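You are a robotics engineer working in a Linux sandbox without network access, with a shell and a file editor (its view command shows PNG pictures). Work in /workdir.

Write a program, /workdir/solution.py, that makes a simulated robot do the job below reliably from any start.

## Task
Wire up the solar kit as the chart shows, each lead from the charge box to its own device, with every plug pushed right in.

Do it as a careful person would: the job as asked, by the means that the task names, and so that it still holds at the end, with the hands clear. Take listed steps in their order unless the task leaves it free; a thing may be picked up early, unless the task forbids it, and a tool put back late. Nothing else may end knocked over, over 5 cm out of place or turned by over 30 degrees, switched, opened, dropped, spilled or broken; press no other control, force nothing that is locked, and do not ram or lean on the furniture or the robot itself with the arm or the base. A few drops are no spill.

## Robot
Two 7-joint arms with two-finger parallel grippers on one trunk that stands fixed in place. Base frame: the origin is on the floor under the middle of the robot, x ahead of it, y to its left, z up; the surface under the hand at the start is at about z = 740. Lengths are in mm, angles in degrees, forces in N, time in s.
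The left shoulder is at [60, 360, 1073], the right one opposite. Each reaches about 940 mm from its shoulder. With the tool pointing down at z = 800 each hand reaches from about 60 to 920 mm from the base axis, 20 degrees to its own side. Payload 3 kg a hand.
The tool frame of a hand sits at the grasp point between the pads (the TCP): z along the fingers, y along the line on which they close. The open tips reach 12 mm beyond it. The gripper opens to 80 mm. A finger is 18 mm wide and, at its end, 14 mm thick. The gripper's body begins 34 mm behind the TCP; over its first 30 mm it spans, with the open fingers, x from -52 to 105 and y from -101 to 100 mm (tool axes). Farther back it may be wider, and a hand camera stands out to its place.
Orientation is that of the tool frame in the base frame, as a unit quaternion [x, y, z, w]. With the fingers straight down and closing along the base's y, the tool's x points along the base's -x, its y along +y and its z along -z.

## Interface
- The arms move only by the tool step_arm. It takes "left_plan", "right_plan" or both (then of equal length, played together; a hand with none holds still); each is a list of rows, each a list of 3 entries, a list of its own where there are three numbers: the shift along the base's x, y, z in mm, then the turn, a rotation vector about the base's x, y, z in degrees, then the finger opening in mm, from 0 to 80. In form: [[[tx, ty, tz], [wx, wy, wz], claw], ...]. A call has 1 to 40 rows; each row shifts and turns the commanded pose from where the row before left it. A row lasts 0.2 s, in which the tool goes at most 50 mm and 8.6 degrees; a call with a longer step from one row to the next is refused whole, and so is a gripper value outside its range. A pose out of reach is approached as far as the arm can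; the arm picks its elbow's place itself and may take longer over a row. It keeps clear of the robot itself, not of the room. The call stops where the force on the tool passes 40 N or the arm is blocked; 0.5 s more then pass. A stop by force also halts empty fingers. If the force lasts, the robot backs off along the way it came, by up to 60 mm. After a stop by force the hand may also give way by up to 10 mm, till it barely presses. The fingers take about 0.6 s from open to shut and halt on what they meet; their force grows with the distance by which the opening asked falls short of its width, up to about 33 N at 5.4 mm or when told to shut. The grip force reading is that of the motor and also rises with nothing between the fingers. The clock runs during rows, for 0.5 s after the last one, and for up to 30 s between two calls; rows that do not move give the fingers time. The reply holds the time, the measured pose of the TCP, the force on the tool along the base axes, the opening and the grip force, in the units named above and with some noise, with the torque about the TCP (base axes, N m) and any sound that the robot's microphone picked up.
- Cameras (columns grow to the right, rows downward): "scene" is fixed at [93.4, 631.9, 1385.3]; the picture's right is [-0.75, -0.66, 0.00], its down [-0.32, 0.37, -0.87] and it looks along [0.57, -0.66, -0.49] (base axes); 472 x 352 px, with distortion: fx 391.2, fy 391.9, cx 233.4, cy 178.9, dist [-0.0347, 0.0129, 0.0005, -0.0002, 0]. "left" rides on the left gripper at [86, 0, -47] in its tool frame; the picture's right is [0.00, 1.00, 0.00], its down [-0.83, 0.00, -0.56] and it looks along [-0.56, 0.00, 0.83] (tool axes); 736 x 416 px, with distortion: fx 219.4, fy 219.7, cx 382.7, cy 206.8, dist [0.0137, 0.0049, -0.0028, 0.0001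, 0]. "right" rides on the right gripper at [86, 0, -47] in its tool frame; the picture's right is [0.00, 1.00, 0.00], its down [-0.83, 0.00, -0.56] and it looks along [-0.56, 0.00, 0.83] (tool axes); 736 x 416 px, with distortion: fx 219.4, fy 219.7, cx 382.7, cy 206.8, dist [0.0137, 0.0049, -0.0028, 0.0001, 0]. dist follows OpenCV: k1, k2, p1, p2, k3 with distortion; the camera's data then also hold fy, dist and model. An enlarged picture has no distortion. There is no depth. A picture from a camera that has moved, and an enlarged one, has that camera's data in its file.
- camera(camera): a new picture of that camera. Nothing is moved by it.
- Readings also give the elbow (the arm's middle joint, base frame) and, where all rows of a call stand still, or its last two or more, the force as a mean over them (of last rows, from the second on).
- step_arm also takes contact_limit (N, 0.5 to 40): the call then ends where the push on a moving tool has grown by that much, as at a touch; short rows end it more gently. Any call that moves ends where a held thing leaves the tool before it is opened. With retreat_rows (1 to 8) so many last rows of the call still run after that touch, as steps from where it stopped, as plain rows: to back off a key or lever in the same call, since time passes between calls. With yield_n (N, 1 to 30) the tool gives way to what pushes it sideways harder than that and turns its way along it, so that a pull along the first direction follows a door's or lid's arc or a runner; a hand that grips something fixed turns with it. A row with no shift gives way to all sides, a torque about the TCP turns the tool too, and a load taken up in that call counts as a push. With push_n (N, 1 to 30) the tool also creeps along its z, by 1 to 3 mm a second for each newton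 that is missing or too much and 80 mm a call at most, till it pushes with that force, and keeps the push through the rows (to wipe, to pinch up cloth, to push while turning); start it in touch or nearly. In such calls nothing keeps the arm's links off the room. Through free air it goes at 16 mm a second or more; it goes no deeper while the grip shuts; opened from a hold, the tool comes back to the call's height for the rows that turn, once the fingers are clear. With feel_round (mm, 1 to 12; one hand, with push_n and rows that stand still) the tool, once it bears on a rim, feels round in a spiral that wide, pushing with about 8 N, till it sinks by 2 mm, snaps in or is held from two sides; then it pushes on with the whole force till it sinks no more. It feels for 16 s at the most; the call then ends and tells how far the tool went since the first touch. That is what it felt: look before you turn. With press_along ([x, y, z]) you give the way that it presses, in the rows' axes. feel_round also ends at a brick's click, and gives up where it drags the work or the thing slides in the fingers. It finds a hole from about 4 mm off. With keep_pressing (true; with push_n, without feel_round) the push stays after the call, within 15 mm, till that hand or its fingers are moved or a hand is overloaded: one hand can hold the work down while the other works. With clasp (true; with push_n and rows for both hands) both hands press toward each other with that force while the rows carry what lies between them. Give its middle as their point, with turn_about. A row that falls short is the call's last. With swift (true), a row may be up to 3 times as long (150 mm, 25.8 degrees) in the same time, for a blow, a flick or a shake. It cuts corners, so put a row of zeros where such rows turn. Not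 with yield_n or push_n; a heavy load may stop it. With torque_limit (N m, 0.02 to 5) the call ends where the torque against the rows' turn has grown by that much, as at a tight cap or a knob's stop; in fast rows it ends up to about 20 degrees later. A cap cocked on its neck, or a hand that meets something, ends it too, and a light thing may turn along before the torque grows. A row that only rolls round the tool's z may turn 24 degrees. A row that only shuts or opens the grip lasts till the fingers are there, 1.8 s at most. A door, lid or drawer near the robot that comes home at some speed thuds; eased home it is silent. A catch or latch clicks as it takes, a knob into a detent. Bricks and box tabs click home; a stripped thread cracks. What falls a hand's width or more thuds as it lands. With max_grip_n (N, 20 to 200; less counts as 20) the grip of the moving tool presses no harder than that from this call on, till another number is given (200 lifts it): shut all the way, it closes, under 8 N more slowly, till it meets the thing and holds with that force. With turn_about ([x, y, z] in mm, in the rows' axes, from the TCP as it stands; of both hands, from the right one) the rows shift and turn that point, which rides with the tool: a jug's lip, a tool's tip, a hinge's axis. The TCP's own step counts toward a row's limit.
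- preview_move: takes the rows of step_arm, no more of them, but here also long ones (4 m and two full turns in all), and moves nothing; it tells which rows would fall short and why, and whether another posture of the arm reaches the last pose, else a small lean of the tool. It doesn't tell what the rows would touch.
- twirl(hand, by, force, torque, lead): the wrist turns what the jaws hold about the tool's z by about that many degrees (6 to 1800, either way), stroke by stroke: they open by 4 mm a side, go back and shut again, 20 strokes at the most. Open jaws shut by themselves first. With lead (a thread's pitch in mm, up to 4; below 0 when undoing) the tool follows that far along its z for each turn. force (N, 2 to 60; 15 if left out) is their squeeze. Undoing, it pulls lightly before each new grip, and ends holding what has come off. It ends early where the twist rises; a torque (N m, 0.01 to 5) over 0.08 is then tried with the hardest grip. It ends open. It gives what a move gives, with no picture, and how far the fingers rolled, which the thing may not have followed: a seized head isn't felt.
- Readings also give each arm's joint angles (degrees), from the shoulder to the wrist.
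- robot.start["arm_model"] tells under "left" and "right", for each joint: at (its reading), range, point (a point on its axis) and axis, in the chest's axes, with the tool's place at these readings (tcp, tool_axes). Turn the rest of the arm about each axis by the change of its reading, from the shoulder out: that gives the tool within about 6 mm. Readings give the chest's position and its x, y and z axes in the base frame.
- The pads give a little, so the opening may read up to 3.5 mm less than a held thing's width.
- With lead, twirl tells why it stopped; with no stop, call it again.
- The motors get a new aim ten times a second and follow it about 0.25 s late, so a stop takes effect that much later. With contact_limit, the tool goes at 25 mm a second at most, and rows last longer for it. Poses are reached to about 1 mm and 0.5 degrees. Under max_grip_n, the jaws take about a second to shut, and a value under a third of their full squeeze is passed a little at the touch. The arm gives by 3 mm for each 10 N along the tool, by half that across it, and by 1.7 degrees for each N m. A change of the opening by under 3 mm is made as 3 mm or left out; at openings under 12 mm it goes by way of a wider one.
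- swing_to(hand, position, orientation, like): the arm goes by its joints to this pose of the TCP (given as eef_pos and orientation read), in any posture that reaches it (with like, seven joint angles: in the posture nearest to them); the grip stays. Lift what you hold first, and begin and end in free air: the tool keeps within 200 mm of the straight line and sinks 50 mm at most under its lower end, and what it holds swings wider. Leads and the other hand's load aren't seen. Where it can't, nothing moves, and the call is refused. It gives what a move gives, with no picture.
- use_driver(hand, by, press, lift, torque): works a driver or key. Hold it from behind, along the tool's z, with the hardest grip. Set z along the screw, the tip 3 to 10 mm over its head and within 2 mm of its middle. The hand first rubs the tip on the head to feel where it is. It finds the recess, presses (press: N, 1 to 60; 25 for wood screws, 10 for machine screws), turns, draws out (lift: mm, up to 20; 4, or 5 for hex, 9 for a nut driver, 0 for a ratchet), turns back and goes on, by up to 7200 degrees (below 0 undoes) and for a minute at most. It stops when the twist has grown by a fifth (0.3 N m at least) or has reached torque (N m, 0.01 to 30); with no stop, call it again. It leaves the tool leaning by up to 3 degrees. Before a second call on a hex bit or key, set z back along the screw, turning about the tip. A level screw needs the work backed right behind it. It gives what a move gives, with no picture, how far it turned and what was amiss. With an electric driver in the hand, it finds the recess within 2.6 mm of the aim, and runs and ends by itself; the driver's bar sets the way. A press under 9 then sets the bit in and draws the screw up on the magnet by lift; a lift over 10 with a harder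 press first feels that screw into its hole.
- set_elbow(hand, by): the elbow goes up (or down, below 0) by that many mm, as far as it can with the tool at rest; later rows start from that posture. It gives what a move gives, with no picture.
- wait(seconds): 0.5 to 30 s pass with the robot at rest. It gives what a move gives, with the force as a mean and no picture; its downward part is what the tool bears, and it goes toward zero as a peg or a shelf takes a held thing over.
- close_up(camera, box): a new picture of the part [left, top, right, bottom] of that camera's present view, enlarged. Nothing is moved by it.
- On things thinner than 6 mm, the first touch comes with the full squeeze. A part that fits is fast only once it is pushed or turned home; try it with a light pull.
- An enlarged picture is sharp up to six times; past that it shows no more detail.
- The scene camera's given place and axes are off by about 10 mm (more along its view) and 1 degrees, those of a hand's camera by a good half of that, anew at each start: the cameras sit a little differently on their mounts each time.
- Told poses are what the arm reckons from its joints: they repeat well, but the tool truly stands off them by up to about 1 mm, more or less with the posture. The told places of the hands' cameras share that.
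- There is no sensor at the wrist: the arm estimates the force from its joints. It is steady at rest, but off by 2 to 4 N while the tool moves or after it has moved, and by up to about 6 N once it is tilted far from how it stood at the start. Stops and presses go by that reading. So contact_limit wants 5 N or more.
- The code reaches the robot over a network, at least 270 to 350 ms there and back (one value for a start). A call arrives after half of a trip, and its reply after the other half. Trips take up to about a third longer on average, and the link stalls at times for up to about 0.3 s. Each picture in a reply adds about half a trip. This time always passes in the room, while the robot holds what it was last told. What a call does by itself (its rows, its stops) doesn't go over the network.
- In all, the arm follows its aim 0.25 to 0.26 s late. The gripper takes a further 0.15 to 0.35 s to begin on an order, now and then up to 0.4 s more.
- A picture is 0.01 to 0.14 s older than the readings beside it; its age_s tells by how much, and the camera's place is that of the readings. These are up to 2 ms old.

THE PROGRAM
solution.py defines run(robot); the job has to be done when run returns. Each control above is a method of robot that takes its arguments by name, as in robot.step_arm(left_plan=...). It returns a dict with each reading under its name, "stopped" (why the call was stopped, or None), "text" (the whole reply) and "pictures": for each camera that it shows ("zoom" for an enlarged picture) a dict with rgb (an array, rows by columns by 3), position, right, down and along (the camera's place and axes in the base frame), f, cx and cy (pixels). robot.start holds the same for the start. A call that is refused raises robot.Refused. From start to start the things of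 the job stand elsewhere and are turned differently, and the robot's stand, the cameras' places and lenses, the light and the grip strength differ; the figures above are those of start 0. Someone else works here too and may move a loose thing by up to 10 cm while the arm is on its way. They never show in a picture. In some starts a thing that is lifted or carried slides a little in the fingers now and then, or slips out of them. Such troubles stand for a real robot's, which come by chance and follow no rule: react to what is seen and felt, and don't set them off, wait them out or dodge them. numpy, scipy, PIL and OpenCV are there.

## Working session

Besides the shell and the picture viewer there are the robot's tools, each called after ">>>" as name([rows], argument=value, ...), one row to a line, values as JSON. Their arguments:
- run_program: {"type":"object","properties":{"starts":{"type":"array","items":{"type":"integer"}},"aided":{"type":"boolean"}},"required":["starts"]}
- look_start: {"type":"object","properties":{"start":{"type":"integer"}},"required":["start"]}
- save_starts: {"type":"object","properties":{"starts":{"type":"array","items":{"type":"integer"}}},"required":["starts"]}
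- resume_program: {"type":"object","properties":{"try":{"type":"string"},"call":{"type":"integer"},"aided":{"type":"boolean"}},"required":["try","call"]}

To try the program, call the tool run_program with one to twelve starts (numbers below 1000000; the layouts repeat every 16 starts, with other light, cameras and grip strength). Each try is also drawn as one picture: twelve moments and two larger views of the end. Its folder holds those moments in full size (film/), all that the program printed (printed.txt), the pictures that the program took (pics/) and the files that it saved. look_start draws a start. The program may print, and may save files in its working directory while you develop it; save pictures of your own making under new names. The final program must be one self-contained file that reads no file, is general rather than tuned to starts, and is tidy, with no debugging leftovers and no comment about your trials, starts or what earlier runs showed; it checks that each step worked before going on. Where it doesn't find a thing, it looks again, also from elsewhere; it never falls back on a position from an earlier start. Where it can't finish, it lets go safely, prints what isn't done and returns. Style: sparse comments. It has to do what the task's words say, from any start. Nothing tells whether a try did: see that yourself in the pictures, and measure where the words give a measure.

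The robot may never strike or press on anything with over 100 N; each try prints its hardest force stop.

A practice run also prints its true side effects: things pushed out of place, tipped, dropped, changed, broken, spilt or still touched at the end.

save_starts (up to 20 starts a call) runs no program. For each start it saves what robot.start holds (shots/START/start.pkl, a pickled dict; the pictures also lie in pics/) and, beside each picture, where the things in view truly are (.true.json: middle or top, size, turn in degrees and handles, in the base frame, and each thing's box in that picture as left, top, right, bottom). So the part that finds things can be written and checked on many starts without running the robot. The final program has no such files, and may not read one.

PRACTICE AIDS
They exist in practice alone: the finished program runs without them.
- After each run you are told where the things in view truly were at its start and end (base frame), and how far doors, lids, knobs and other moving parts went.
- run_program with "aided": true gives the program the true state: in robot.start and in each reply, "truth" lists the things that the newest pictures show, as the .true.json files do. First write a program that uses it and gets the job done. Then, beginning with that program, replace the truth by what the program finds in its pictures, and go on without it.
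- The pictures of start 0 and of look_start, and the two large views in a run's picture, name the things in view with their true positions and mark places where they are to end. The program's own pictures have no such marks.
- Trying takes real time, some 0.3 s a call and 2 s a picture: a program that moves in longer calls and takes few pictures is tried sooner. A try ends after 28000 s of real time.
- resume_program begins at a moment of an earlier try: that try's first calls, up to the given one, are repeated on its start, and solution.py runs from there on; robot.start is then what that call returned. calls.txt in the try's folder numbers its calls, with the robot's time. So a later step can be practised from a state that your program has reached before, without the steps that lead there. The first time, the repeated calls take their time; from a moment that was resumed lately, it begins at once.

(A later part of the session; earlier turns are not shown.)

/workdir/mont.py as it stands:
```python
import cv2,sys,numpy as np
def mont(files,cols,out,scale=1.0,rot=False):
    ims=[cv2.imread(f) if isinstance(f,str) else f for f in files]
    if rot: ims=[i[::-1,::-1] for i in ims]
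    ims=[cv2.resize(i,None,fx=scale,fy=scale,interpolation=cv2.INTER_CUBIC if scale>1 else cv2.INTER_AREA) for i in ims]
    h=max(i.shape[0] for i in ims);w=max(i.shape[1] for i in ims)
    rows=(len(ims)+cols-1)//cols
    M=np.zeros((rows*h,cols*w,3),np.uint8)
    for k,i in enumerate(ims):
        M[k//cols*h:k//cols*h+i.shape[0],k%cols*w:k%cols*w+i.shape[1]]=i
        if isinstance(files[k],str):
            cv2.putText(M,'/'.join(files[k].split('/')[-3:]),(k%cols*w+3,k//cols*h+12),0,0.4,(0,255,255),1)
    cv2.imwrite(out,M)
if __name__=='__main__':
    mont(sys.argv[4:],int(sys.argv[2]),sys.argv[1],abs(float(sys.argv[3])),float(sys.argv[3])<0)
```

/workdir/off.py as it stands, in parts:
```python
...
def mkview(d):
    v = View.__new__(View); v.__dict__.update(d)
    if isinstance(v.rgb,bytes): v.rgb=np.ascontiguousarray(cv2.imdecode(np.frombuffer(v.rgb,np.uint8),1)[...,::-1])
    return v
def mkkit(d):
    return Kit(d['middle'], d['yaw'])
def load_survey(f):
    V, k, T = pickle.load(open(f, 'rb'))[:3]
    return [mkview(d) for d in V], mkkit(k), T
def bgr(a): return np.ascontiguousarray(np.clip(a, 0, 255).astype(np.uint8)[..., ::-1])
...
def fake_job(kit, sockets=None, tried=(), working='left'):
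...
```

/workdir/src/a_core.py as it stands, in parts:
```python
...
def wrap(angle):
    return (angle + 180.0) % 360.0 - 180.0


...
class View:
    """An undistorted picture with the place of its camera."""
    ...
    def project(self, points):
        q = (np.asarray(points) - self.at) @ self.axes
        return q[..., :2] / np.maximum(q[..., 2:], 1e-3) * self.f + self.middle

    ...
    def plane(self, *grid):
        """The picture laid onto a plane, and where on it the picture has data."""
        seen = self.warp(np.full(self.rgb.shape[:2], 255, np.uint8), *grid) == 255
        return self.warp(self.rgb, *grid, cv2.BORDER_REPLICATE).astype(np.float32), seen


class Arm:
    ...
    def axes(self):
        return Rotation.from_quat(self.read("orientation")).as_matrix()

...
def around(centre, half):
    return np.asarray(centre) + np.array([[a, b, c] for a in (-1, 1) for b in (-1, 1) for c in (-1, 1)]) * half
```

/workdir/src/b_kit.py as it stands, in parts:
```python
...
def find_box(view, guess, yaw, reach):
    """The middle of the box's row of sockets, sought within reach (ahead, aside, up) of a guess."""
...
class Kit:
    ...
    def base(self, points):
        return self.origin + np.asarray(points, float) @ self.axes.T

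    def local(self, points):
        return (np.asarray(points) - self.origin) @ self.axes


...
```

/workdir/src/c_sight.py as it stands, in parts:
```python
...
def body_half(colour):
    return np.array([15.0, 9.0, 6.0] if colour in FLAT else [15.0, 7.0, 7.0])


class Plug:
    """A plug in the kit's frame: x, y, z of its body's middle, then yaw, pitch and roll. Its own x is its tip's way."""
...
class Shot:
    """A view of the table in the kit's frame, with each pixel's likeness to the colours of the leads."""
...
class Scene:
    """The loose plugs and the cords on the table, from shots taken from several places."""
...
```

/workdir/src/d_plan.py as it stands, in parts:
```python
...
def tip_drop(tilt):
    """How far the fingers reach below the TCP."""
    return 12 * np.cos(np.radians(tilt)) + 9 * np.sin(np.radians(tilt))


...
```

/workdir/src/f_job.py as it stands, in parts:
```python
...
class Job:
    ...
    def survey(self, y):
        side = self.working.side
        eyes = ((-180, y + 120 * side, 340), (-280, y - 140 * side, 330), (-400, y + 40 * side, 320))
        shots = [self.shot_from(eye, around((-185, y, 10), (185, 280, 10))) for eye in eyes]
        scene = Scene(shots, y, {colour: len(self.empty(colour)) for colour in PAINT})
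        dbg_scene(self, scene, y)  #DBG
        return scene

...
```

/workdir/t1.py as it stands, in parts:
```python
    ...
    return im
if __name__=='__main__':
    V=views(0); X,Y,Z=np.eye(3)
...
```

View /workdir/runs/013_start0/film.png

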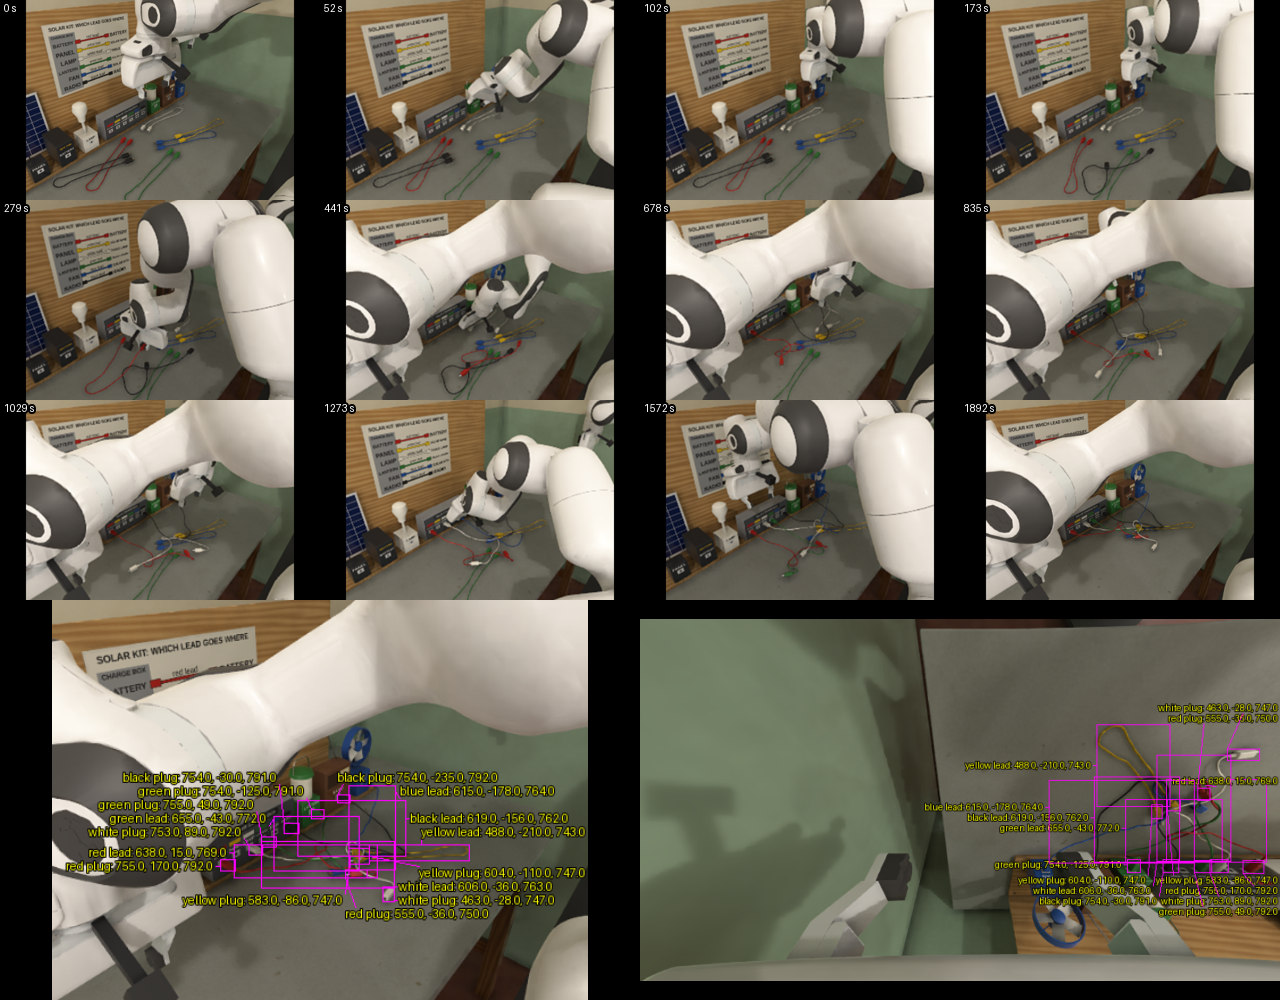

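```bash
cd /workdir && cat > t8.py <<'E'
from off import *
def load(f):
    V,k,T,y,loose,socks,tried,w=pickle.load(open(f,'rb'))
    V=[mkview(d) for d in V]; kit=mkkit(k)
    sc=Scene([Shot(v,kit) for v in V],y,loose); job=fake_job(kit,socks,tried,w)
    return V,kit,T,sc,job
def top(V,kit,i=1,k=1.5):
    img=V[i].plane(kit.base([20,400,3]),-kit.axes[:,1]/k,-kit.axes[:,0]/k,(int(440*k),int(800*k)))[0]
    return bgr(img)
if __name__=='__main__':
    run=sys.argv[1]; fs=[]
    for n in sys.argv[2:]:
        V,kit,T=load_survey(glob.glob(f'runs/{run}*/d{int(n):03d}_survey.pkl')[0])
        im=top(V,kit,1,.8); cv2.putText(im,n,(5,20),0,.7,(255,255,255),2); cv2.imwrite(f'v/t{n}.png',im); fs.append(im)
    while len(fs)%2: fs.append(fs[0]*0)
    cv2.imwrite('v/tops.png',np.vstack([np.hstack(fs[i:i+2]) for i in range(0,len(fs),2)]))
E
python3 t8.py 013 1 4 10 14 20 23 34 44
```

```text
(no output)
```

View /workdir/v/tops.png

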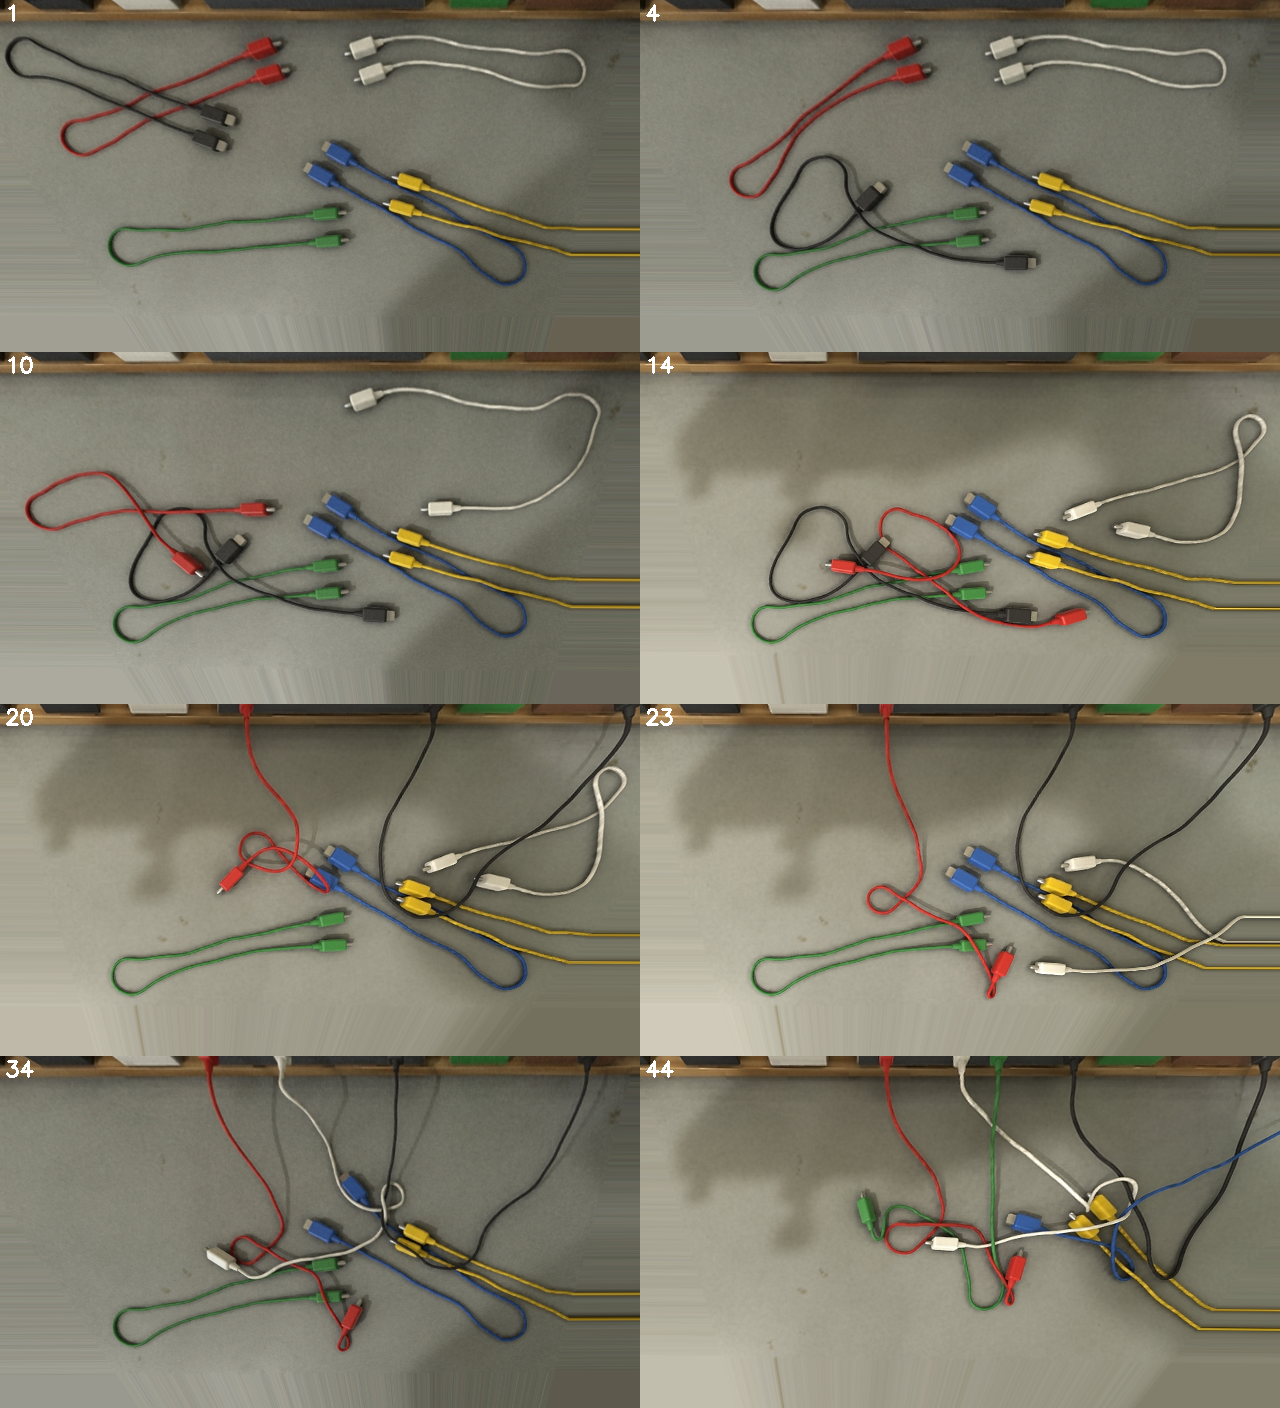

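```bash
cd /workdir && ls shots/0 shots/0/pics && cat > t9.py <<'E'
from off import *
import json
ims=[]
for s in range(16):
    st=pickle.load(open(f'shots/{s}/start.pkl','rb'))
    T={}
    for f in glob.glob(f'shots/{s}/pics/*.true.json'):
        j=json.load(open(f)); j=j if isinstance(j,list) else j.get('things',j)
        for t in j:
            if 'plug' in t['name']: T[tuple(t.get('centre',t.get('middle')))]=t
    v=View(st['pictures']['left'],np.zeros(6))
    m=find_box(v,np.array([750.,0,790]),0,(100,200,40))
    v2=View(st['pictures']['right'],np.zeros(6))
    if m is None: m=find_box(v2,np.array([750.,0,790]),0,(100,200,40))
    fx=720 if s in (3,8,9,10) else 770; cy=min((70,20,-30,-80,-130),key=lambda c:abs(c-m[1]))
    print(s,fx,cy,' '.join('%s(%d %d|%d)'%(t['name'][:3],c[0]-fx,c[1]-cy,wrap(t['yaw']+90)) for c,t in sorted(T.items(),key=lambda i:(i[1]['name'],i[0]))))
E
python3 t9.py; ls runs/009*/d*survey.pkl runs/012*/d*survey.pkl | wc -l
```

```text
shots/0:
pics
start.pkl

shots/0/pics:
000_left.json
000_left.png
000_left.true.json
000_right.json
000_right.png
000_right.true.json
000_scene.json
000_scene.png
000_scene.true.json
0 770 70 bla(-156 140|-111) bla(-125 130|-108) gre(-282 -12|-85) gre(-248 -9|-85) red(-75 61|-74) red(-43 71|-70) whi(-75 -66|110) whi(-43 -54|110) yel(-241 -102|73) yel(-209 -112|71)
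1 770 20 bla(-136 23|-61) bla(-105 43|-68) gre(-269 31|-124) gre(-241 12|-126) red(-65 126|-84) red(-31 130|-83) whi(-68 -119|78) whi(-34 -126|82) yel(-239 -159|106) yel(-206 -150|106)
2 770 20 bla(-164 102|-83) bla(-114 124|-96) gre(-256 137|-98) gre(-220 142|-89) red(-140 10|-85) red(-105 -1|-89) whi(-69 -52|75) whi(-36 -60|72) yel(-244 -120|120) yel(-213 -105|118)
3 720 -30 bla(-179 147|-95) bla(-145 144|-95) gre(-255 -12|-98) gre(-221 -17|-98) red(-71 112|-97) red(-38 108|-97) whi(-72 -3|103) whi(-39 5|103) yel(-273 -82|60) yel(-244 -99|60)
4 770 20 bla(-168 8|-80) bla(-134 14|-80) gre(-280 54|-83) gre(-247 58|-83) red(-89 15|-97) red(-55 11|-97) whi(-92 -132|92) whi(-58 -130|77) yel(-246 -108|68) yel(-215 -121|68)
5 770 -80 bla(-162 38|-85) bla(-128 41|-85) gre(-257 77|-94) gre(-223 74|-94) red(-79 36|-117) red(-48 21|-117) whi(-88 -117|71) whi(-56 -128|71) yel(-222 -188|83) yel(-188 -192|83)
6 770 20 bla(-167 104|-85) bla(-134 111|-83) gre(-246 100|-81) gre(-213 105|-81) red(-91 97|-77) red(-57 103|-77) whi(-109 -133|98) whi(-75 -129|98) yel(-229 -176|70) yel(-197 -188|70)
7 770 70 bla(-183 47|-54) bla(-156 67|-54) gre(-222 170|-59) gre(-193 188|-59) red(-70 99|-90) red(-36 99|-90) whi(-87 -37|67) whi(-56 -51|67) yel(-242 -82|98) yel(-208 -77|98)
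8 720 -30 bla(-95 10|-90) bla(-61 11|-89) gre(-285 -16|-127) gre(-257 -36|-127) red(-80 82|-81) red(-52 91|-78) whi(-90 -152|104) whi(-57 -143|104) yel(-225 -150|113) yel(-194 -136|113)
9 720 20 bla(-160 40|-67) bla(-129 53|-66) gre(-271 20|-84) gre(-237 27|-83) red(-87 60|-91) red(-53 59|-91) whi(-73 -140|97) whi(-40 -136|97) yel(-265 -95|69) yel(-233 -108|69)
10 720 70 bla(-151 86|-80) bla(-117 92|-80) gre(-262 -33|-74) gre(-230 -24|-74) red(-66 62|-104) red(-33 54|-104) whi(-82 -136|93) whi(-48 -134|93) yel(-241 -156|113) yel(-209 -143|113)
11 770 20 bla(-153 126|-78) bla(-119 135|-78) gre(-246 136|-109) gre(-214 124|-106) red(-87 63|-93) red(-53 61|-93) whi(-72 -112|91) whi(-37 -110|92) yel(-245 -54|90) yel(-211 -54|90)
12 770 -80 bla(-126 61|-94) bla(-92 59|-94) gre(-264 -7|-85) gre(-230 -4|-85) red(-91 133|-103) red(-57 125|-103) whi(-76 -70|68) whi(-44 -82|68) yel(-274 -113|114) yel(-244 -94|122)
13 770 -80 bla(-191 50|-91) bla(-157 50|-91) gre(-261 52|-82) gre(-227 57|-82) red(-85 127|-72) red(-52 138|-72) whi(-87 23|76) whi(-54 15|76) yel(-228 -167|72) yel(-195 -177|72)
14 770 -130 bla(-160 92|-112) bla(-129 80|-112) gre(-238 1|-80) gre(-204 7|-80) red(-72 105|-104) red(-39 96|-104) whi(-95 -56|90) whi(-61 -56|90) yel(-256 -85|107) yel(-224 -76|107)
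15 770 -80 bla(-88 -40|-112) bla(-57 -53|-112) gre(-225 136|-72) gre(-193 146|-72) red(-66 154|-84) red(-33 157|-84) whi(-97 31|91) whi(-63 31|91) yel(-265 -93|121) yel(-236 -75|121)
24
```

```bash
cd /workdir && cat > t10.py <<'E'
from t8 import *
fs=[]
for d in sorted(glob.glob('runs/009*')+glob.glob('runs/012*')):
    f=sorted(glob.glob(d+'/d*survey.pkl'))[-1]
    if '009' in d and d.split('start')[1] in ('18','24','31','39'): continue
    V,kit,T=load_survey(f)
    im=top(V,kit,1,.8); cv2.putText(im,'%d'%(int(d.split('start')[1])%16),(5,20),0,.7,(255,255,255),2); fs.append(im)
while len(fs)%2: fs.append(fs[0]*0)
cv2.imwrite('v/tops.png',np.vstack([np.hstack(fs[i:i+2]) for i in range(0,len(fs),2)]))
E
python3 t10.py
```

```text
(no output)
```

View /workdir/v/tops.png

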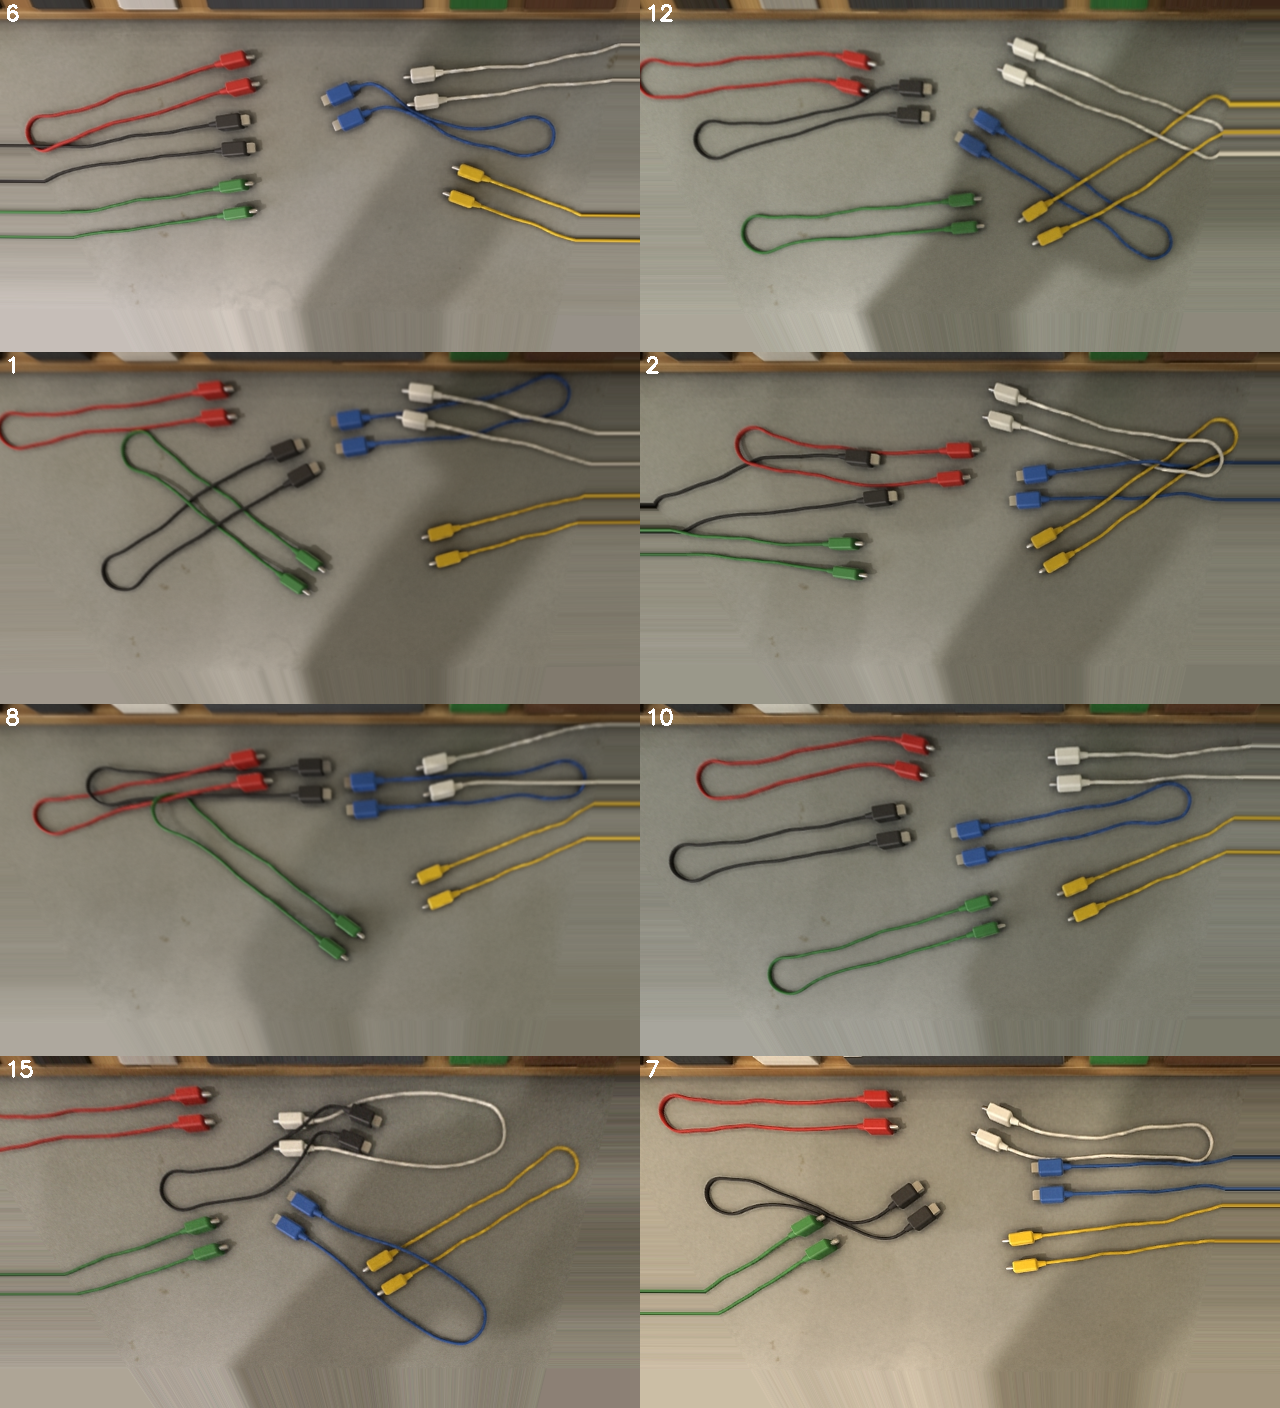

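```bash
cd /workdir && ls runs/013_start0/pics | wc -l; ls runs/013_start0/pics | sed -n '1,12p'; awk '{print $2,$3,$4,$5}' runs/013_start0/calls.txt | sed -n '1,4p'; sed -n '60,66p' runs/013_start0/calls.txt | cut -c1-200; du -sh runs/013_start0; df -h /workdir | tail -1; ls -l --time-style=full-iso runs/013_start0/d00[1-4]* runs/013_start0/d05[0-3]*| awk '{print $7,$9}'; awk '$1>=80 && $1<=139' runs/013_start0/dbg.txt | cut -c1-200
```

```text
352
000_left.json
000_left.png
000_right.json
000_right.png
000_scene.json
000_scene.png
004_zoom.json
004_zoom.png
006_zoom.json
006_zoom.png
009_zoom.json
009_zoom.png
3.9 s step_arm 
6.1 s step_arm 
6.4 s close_up 
9.3 s step_arm 
60 94.8 s step_arm
61 98.6 s step_arm
62 98.8 s close_up
63 101.8 s step_arm
64 102.1 s close_up
65 105.0 s step_arm
66 105.3 s close_up
99M	runs/013_start0
/dev/vda        252G  2.2G   80G   3% /
14:48:46.553862191 runs/013_start0/d001_survey.pkl
14:49:06.410215968 runs/013_start0/d002_survey.pkl
14:49:50.734093126 runs/013_start0/d003_survey.pkl
14:50:45.913803627 runs/013_start0/d004_survey.pkl
15:36:50.285878068 runs/013_start0/d050_held.pkl
15:39:31.547592456 runs/013_start0/d051_survey.pkl
15:41:18.327867941 runs/013_start0/d052_survey.pkl
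15:42:30.364137737 runs/013_start0/d053_survey.pkl
80   mv l [-309.4   41.2  272.1] y-0 t2.9 w 80.0 F [-1  2 -1] q [12  1 48 31] 
80 SCENE 1 y 0 found 12 of 12 cpu 6 red(-75 61 7|-73) red(-43 71 7|-69) yel(-240 -103 7|74) yel(-209 -114 7|71) whi(-42 -55 8|110) whi(-74 -66 8|111) gre(-247 -10 7|-85) gre(-281 -12 7|-84) blu(-200 -
80 MOVE lay aside black left [-145.1  161.2   13. ] yaw -114 tilt 0 open 13 behind 26 cost 3.2/3.6 None
87   mv l [-144.4  162.3  110.2] y-114 t-0.2 w 13.5 F [0 0 2] q [  9  -7  34 -97] 
90   mv l [-145.5  162.1   41.9] y-114 t0.1 w 13.5 F [-3  0 -1] q [  8  -9  28 -95] 
92   mv l [-145.2  161.5   24. ] y-114 t0.1 w 13.5 F [-2  1  1] q [  7 -10  26 -95] stopped in row 8 (left hand): TOUCH
92 TROUBLE something lies under the fingers
93   mv l [-148.   161.2   74.6] y-114 t0.1 w 13.5 F [0 1 0] q [  9  -8  31 -95] 
95   mv l [-145.9  161.8  170.2] y-114 t0.1 w 30.5 F [-2  0  0] q [ 12  -5  42 -98] 
99   mv l [-116.1  120.7  260. ] y-0 t-21.0 w 80.0 F [-2  1  2] q [-2  6 86 12] 
102   mv l [-198.5 -137.1  265.7] y-0 t-8.5 w 80.0 F [-2  1  2] q [ 6  3 71 37] 
105   mv l [-309.3   38.2  272. ] y-0 t2.5 w 80.0 F [-1  0  0] q [ 3 -1 48 33] 
105 SCENE 2 y 0 found 12 of 12 cpu 8 red(-75 60 7|-73) red(-43 70 7|-69) yel(-240 -103 7|74) yel(-208 -114 7|72) whi(-42 -55 8|110) whi(-74 -66 8|110) gre(-281 -13 7|-85) gre(-247 -9 7|-85) blu(-200 -
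105 MOVE lay aside black left [-165.4  114.4   13.2] yaw -114 tilt 0 open 21 behind -26 cost 4.6/4.9 None
112   mv l [-165.8  113.9  110.7] y-114 t0.4 w 21.0 F [-2  0  1] q [  1   0  34 -96] 
114   mv l [-164.6  114.1   41.4] y-114 t-0.0 w 21.0 F [-1  0  2] q [  1  -1  26 -96] 
116   mv l [-166.   114.3   13. ] y-114 t-0.0 w 21.0 F [0 1 2] q [  1  -1  24 -95] 
118   mv l [-166.2  114.4   12.8] y-114 t-0.0 w 11.2 F [0 1 2] q [  1  -1  24 -95] 
120   mv l [-166.7  114.1   55.4] y-113 t-0.1 w 11.2 F [-1  1  1] q [  1  -1  28 -95] 
120 place [-214.  132.  -60.]
123   mv l [-208.1  123.9   55.1] y-61 t0.1 w 11.2 F [1 2 0] q [ -9  11  24 -50] 
125   mv l [-200.9  109.3   14.3] y-60 t0.0 w 11.2 F [-1  0  2] q [ -8  12  21 -49] 
127   mv l [-200.9  109.3   14.4] y-60 t-0.0 w 23.2 F [-1  0  2] q [ -8  12  21 -48] 
128   mv l [-204.3  109.8   74.4] y-60 t-0.0 w 23.2 F [-1  0  1] q [-10   9  27 -46] 
130   mv l [-201.   109.4  170.6] y-60 t-0.0 w 30.2 F [-1 -1  0] q [-12   4  39 -43] 
132   mv l [-116.3  119.9  258.8] y-0 t-21.4 w 80.0 F [-1  2  4] q [-21  14  87   7] 
136   mv l [-198.6 -138.4  266.1] y-0 t-8.3 w 80.0 F [-1  0  1] q [-15  13  71  32] 
139   mv l [-309.3   40.4  272.6] y-0 t2.8 w 80.0 F [0 0 2] q [-18  -6  48  36] 
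139 SCENE 3 y 0 found 12 of 12 cpu 9 red(-75 60 7|-73) red(-43 70 7|-69) yel(-209 -113 7|71) yel(-240 -103 8|74) whi(-43 -55 8|110) whi(-74 -66 8|110) gre(-247 -9 7|-84) gre(-281 -13 7|-84) blu(-200 -
139 MOVE lay aside black left [-126.2  119.2   13. ] yaw -116 tilt 0 open 27 behind -8 cost 3.0/3.0 None
```

```bash
cd /workdir && awk '$1>=498 && $1<=680' runs/013_start0/dbg.txt | grep -v SCENE | cut -c1-260; grep -n "40 N\|passed\|blocked" runs/013_start0/dbg.txt | cut -c1-300
```

```text
498   mv r [-371.4 -620.8  314.2] y0 t0.3 w 80.0 F [ 0 -1  0] q [-23 -13  59 -19] 
498 MOVE plug in red left [-312.3 -126.4   15.8] yaw -73 tilt 28 open 23 behind 8 cost 1.4/1.4 charge box
503   mv l [-313.3 -127.1  109.1] y-73 t28.0 w 23.0 F [-2  4  1] q [  1  76  10 -95] 
505   mv l [-312.2 -126.4   44.9] y-73 t28.2 w 23.0 F [1 4 2] q [   4   93    8 -114] 
508   mv l [-312.  -124.7   14.9] y-73 t27.8 w 23.0 F [-2  2  3] q [   4   98    8 -120] 
510   mv l [-312.1 -124.7   14.9] y-73 t27.8 w 13.2 F [-2  2  2] q [   4   98    8 -120] 
512   mv l [-312.2 -125.4   85.6] y-73 t28.1 w 13.2 F [0 3 2] q [   3   82    9 -102] 
516   mv l [-139.5  101.1   90.8] y-0 t28.1 w 13.2 F [-1  1  0] q [-29  68   0 -32] 
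518   mv l [-44.7 100.5  60.8] y-0 t29.0 w 13.2 F [ 0  0 -1] q [-32  64   9 -27] 
520   mv l [-36.1  99.3  60.4] y0 t28.8 w 13.2 F [-3  0  1] q [-33  63  10 -24] 
522   mv l [-31.1 100.1  59.5] y0 t28.8 w 13.2 F [-3 -1 -1] q [-33  63  10 -24] stopped in row 6 (left hand): TOUCH
522 depth 1.41
522     true plug-socket [-21.7  -0.7   0. ] in hand [ 9.4 -0.8 -7.5] yaw 0.0 tilt 91
537   mv l [-25.2 100.4  60.2] y-0 t27.7 w 13.2 F [1 0 0] q [-30  61  11 -24] the left tool went since the first touch: [5.5, 0.7, 0.6] heard: snap stopped in row 10 (left hand): it sank and bears again, or is held from two sides
537     true plug-socket [-15.7  -0.6   0. ] in hand [ 9.5 -1.1 -8.2] yaw -1.0 tilt 90
538   mv l [-25.2 100.4  60.2] y-0 t27.7 w 22.2 F [0 1 1] q [-30  61  11 -24] 
538 seated [ 7.3  0.4 -0.6]
538     true plug-socket [-15.7  -0.6   0. ] in hand [ 9.5 -1.1 -8.2] yaw -1.0 tilt 90
540   mv l [-39.2 101.3  95.2] y-0 t27.9 w 22.2 F [-1  0  0] q [-33  59  12 -23] 
541   mv l [-42.2 100.3  95.3] y-0 t27.9 w 22.2 F [0 0 1] q [-33  59  12 -23] 
543   mv l [-140.2  102.6  169.5] y-0 t27.9 w 30.2 F [-4  0  0] q [-46  53   8 -18] 
545   mv l [-115.9  119.4  260.1] y-0 t-21.2 w 79.5 F [-3  0  2] q [-52  31  93  -3] 
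547   mv l [-116.1  120.   259.4] y-0 t-21.2 w 79.5 F [0 3 1] q [-22  14  87   7] left hand out of reach, approached as far as the arm can: row 1
549   mv l [-199.4 -139.5  266.6] y0 t-8.3 w 79.5 F [0 2 0] q [-13  12  72  33] 
552   mv l [-308.1   39.9  272.2] y-0 t2.8 w 79.5 F [-1  0  0] q [-16  -6  48  36] 
552 MOVE plug in black left [-304.9  -59.6   15.8] yaw -98 tilt 28 open 27 behind 8 cost 0.9/0.9 charge box
560   mv l [-306.1  -58.6  110. ] y-98 t28.2 w 27.5 F [0 4 1] q [  -5   64   28 -116] 
562   mv l [-304.8  -59.6   43.8] y-98 t28.1 w 27.5 F [0 2 2] q [  -1   74   25 -127] 
564   mv l [-304.5  -59.6   15.6] y-98 t28.1 w 27.5 F [-1  3  3] q [  -1   79   25 -132] 
566   mv l [-304.5  -59.6   15.7] y-98 t28.1 w 17.2 F [0 3 3] q [  -1   79   25 -132] 
568   mv l [-305.2  -59.4   84.5] y-98 t27.7 w 17.2 F [-2  4  1] q [  -4   67   27 -120] 
576   mv l [-139.3 -101.2   90.5] y0 t28.2 w 17.2 F [-1  1 -1] q [-49  53  20   9] 
578   mv l [-44.  -99.4  61.9] y-0 t29.0 w 17.2 F [0 1 2] q [-46  52  24   9] 
580   mv l [-37.2 -99.9  61.4] y0 t29.0 w 17.2 F [-1  1 -1] q [-47  51  25  10] 
582   mv l [ -30.  -100.2   61.2] y0 t29.0 w 17.2 F [-1  0  0] q [-47  51  26  11] stopped in row 7 (left hand): TOUCH
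582 depth 2.47
582     true plug-socket [-22.2  -0.7   0. ] in hand [ 7.8 -0.5 -9.2] yaw -1.0 tilt 91
584   mv l [ -22.7 -100.4   61.8] y1 t28.2 w 17.2 F [-26   6   4] q [-47  50  28  12] heard: snap
586   mv l [ -22.8 -100.4   60.5] y0 t28.2 w 26.2 F [-1  0  1] q [-47  50  28  12] 
586 seated [ 9.7 -0.4 -1.3]
586     true plug-socket [-16.2  -0.6   0. ] in hand [ 6.6 -0.3 -8.5] yaw -1.0 tilt 91
588   mv l [ -29.5 -100.    97.1] y-0 t28.9 w 26.2 F [-2 -1 -2] q [-48  48  28  11] 
589   mv l [-32.7 -99.7  96.9] y-0 t28.9 w 26.2 F [0 0 0] q [-48  48  27  11] 
590   mv l [-140.1 -100.   169.8] y-0 t29.0 w 30.2 F [0 1 0] q [-57  47  24  11] 
593   mv l [-115.7  119.1  260.3] y-0 t-21.2 w 79.8 F [-1  2  2] q [-56  34  94  -5] 
595   mv l [-115.6  119.7  260.4] y-0 t-21.2 w 79.8 F [-2  2  1] q [-2  6 86 12] left hand out of reach, approached as far as the arm can: row 1
598   mv l [-199.  -136.9  265.9] y0 t-8.1 w 79.8 F [-2 -1  1] q [ 5  3 70 38] 
602   mv l [-308.5   38.3  272.2] y-0 t2.5 w 79.8 F [0 1 0] q [ 2 -1 48 33] 
607   mv l [-372.8  479.1  313.3] y-0 t0.3 w 79.8 F [-1  2  2] q [-33 -19  61 -14] 
608   mv l [-372.4  478.8  312.8] y0 t0.3 w 79.8 F [-1  0  2] q [-27 -16  60 -17] left hand out of reach, approached as far as the arm can: row 1
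608 MOVE plug in black right [-241.2  104.2   15.9] yaw -37 tilt 31 open 27 behind 11 cost 1.2/1.2 radio
615   mv r [-238.9  101.5  111.1] y-37 t30.8 w 27.5 F [-1  1 -1] q [ 12 -47  61 118] 
618   mv r [-242.8  104.8   43.2] y-36 t31.3 w 27.5 F [0 0 0] q [  1 -41  53 119] 
620   mv r [-240.3  103.4   16.5] y-37 t30.8 w 27.5 F [-1  0  0] q [ -1 -40  51 119] 
622   mv r [-240.4  103.7   16.4] y-37 t30.7 w 17.2 F [-1  1  0] q [ -1 -39  52 119] 
624   mv r [-240.8  103.5   84. ] y-36 t31.2 w 17.2 F [ 0  0 -2] q [ -1 -38  55 116] 
642   mv r [-139.8 -304.4   88.9] y-0 t30.7 w 17.2 F [ 0  0 -2] q [ -18 -106   -5  116] 
644   mv r [ -48.3 -304.    62.5] y0 t31.9 w 17.2 F [0 0 0] q [ -7 -73  -2  80] 
646   mv r [ -40.2 -304.7   61.6] y0 t32.2 w 17.2 F [ 0  0 -1] q [ -6 -72  -1  78] 
648   mv r [ -34.3 -304.8   61.2] y0 t32.2 w 17.2 F [ 0  0 -1] q [ -5 -70   0  76] stopped in row 6 (right hand): TOUCH
648 depth 1.7
648     true plug-socket [-24.3  -1.    0.2] in hand [10.  -0.7 -8.9] yaw 0.0 tilt 91
657   mv r [ -29.2 -305.9   64.4] y0 t29.3 w 17.0 F [ 1  1 -2] q [  4 -62   6  64] the right tool went since the first touch: [4.1, -0.5, 2.9] stopped in row 10 (right hand): it sank and bears again, or is held from two sides
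657     true plug-socket [-20.3  -2.    2.2] in hand [  8.9  -0.7 -10.1] yaw 0.0 tilt 86
659   mv r [ -27.4 -305.5   64.4] y0 t28.6 w 17.0 F [-25  -1   5] q [  6 -60   7  62] 
662   mv r [ -24.6 -305.6   62.7] y0 t28.5 w 17.0 F [-2  1  0] q [  6 -60   8  62] heard: snap stopped in row 9 (right hand): the force on the tool passed its limit at 46 N (the readings are from after the stop)
663   mv r [ -24.5 -305.8   61.9] y0 t28.5 w 26.0 F [ 0  1 -1] q [  5 -60   8  62] 
663 seated [11.5 -1.2 -0.1]
663     true plug-socket [-16.3  -2.    1.2] in hand [ 8.2 -0.8 -8.6] yaw 0.0 tilt 88
665   mv r [ -38.  -305.5   97.7] y0 t28.6 w 26.0 F [0 1 0] q [  8 -58   9  60] 
666   mv r [ -41.2 -305.5   98.2] y0 t28.6 w 26.0 F [ 0  1 -1] q [  7 -58   8  60] 
668   mv r [-139.7 -305.4  169.1] y0 t28.6 w 30.0 F [0 1 0] q [  7 -59   7  63] 
670   mv r [-116.5 -115.9  259.8] y0 t-18.6 w 80.0 F [ 1 -1 -2] q [ 33 -12  88  34] 
671   mv r [-116.5 -115.5  259.5] y0 t-18.6 w 80.0 F [ 0  0 -1] q [29 -9 87 33] right hand out of reach, approached as far as the arm can: row 1
673   mv r [-199.3  143.2  264.4] y0 t-5.4 w 80.0 F [ 0  0 -1] q [ 26 -17  85  54] 
674   mv r [-199.6  144.   264.5] y0 t-5.5 w 80.0 F [ 1 -1 -1] q [ 26 -17  85  54] right hand out of reach, approached as far as the arm can: row 1
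678   mv r [-308.9  -34.4  273.6] y0 t5.3 w 80.0 F [1 1 0] q [30 -8 49 51] 
679   mv r [-308.9  -34.5  273.5] y0 t5.3 w 80.0 F [1 1 0] q [30 -8 49 51] right hand out of reach, approached as far as the arm can: row 1
679 MOVE lay aside red right [-199.3  111.3   16.8] yaw 136 tilt 0 open 23 behind 0 cost 3.5/3.5 None
291:662   mv r [ -24.6 -305.6   62.7] y0 t28.5 w 17.0 F [-2  1  0] q [  6 -60   8  62] heard: snap stopped in row 9 (right hand): the force on the tool passed its limit at 46 N (the readings are from after the stop)
```

```bash
cd /workdir
cat > t11.py <<'E'
from off import *
ims=[]
for f in sorted(glob.glob(f'runs/{sys.argv[1]}*/d*_held.pkl')):
    V,k,T,at,axes,col,behind,tilt,sock=pickle.load(open(f,'rb'))
    v=mkview(V[0]); kit=mkkit(k)
    half=body_half(col)
    c=kit.local(at)+[behind,0,half[2]-tip_drop(tilt)-1]
    p=Plug(col,[*c,0,-1,0]); im=bgr(v.rgb)
    for q in v.project(kit.base(around(c,half))): cv2.circle(im,tuple(q.round().astype(int).tolist()),3,(255,0,255),-1)
    ims.append(cv2.resize(im[::-1,::-1][:,130:-130],None,fx=.67,fy=.67))
while len(ims)%4: ims.append(ims[0]*0)
cv2.imwrite('v/held.png',np.vstack([np.hstack(ims[i:i+4]) for i in range(0,len(ims),4)]))
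E
python3 t11.py 013
```

```text
(no output)
```

View /workdir/v/held.png

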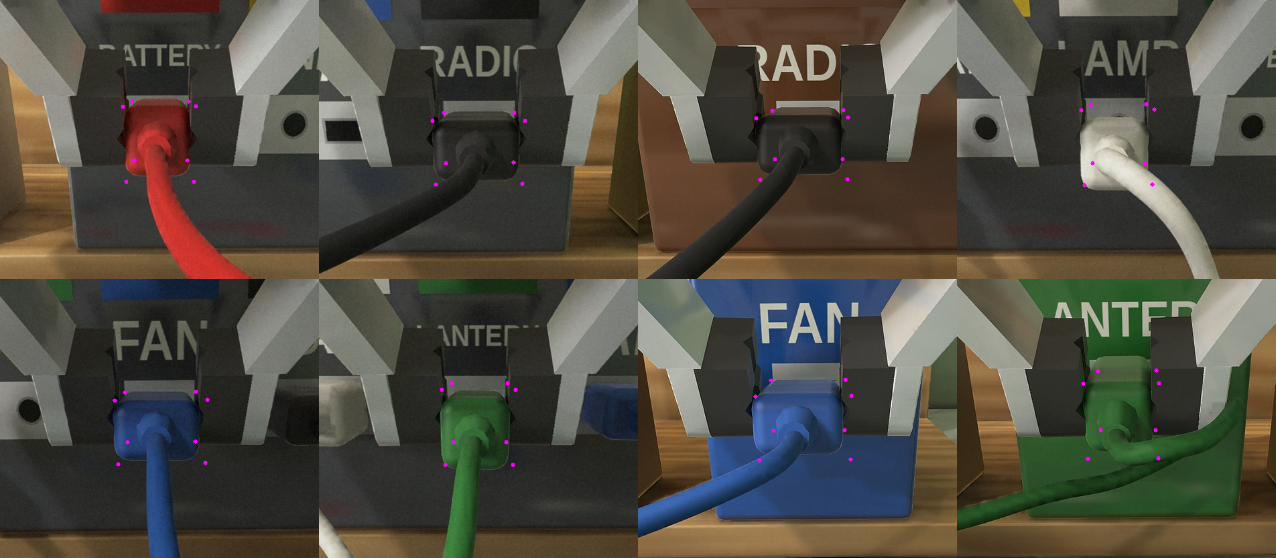

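```bash
cd /workdir && cat > t12.py <<'E'
from off import *
ims=[]
for s in (0,3,14,9):
    st=pickle.load(open(f'shots/{s}/start.pkl','rb'))
    v=View(st['pictures']['right'],np.zeros(6))
    im=bgr(v.plane(np.array([900,800,740.]),-Y*2.5,-X*2.5,(320,640))[0])
    for x in (300,400): cv2.line(im,(0,int((900-x)/2.5)),(640,int((900-x)/2.5)),(0,255,255),1)
    ims.append(im)
cv2.imwrite('v/edge.png',np.vstack([np.hstack(ims[:2]),np.hstack(ims[2:])]))
E
python3 t12.py
```

```text
(no output)
```

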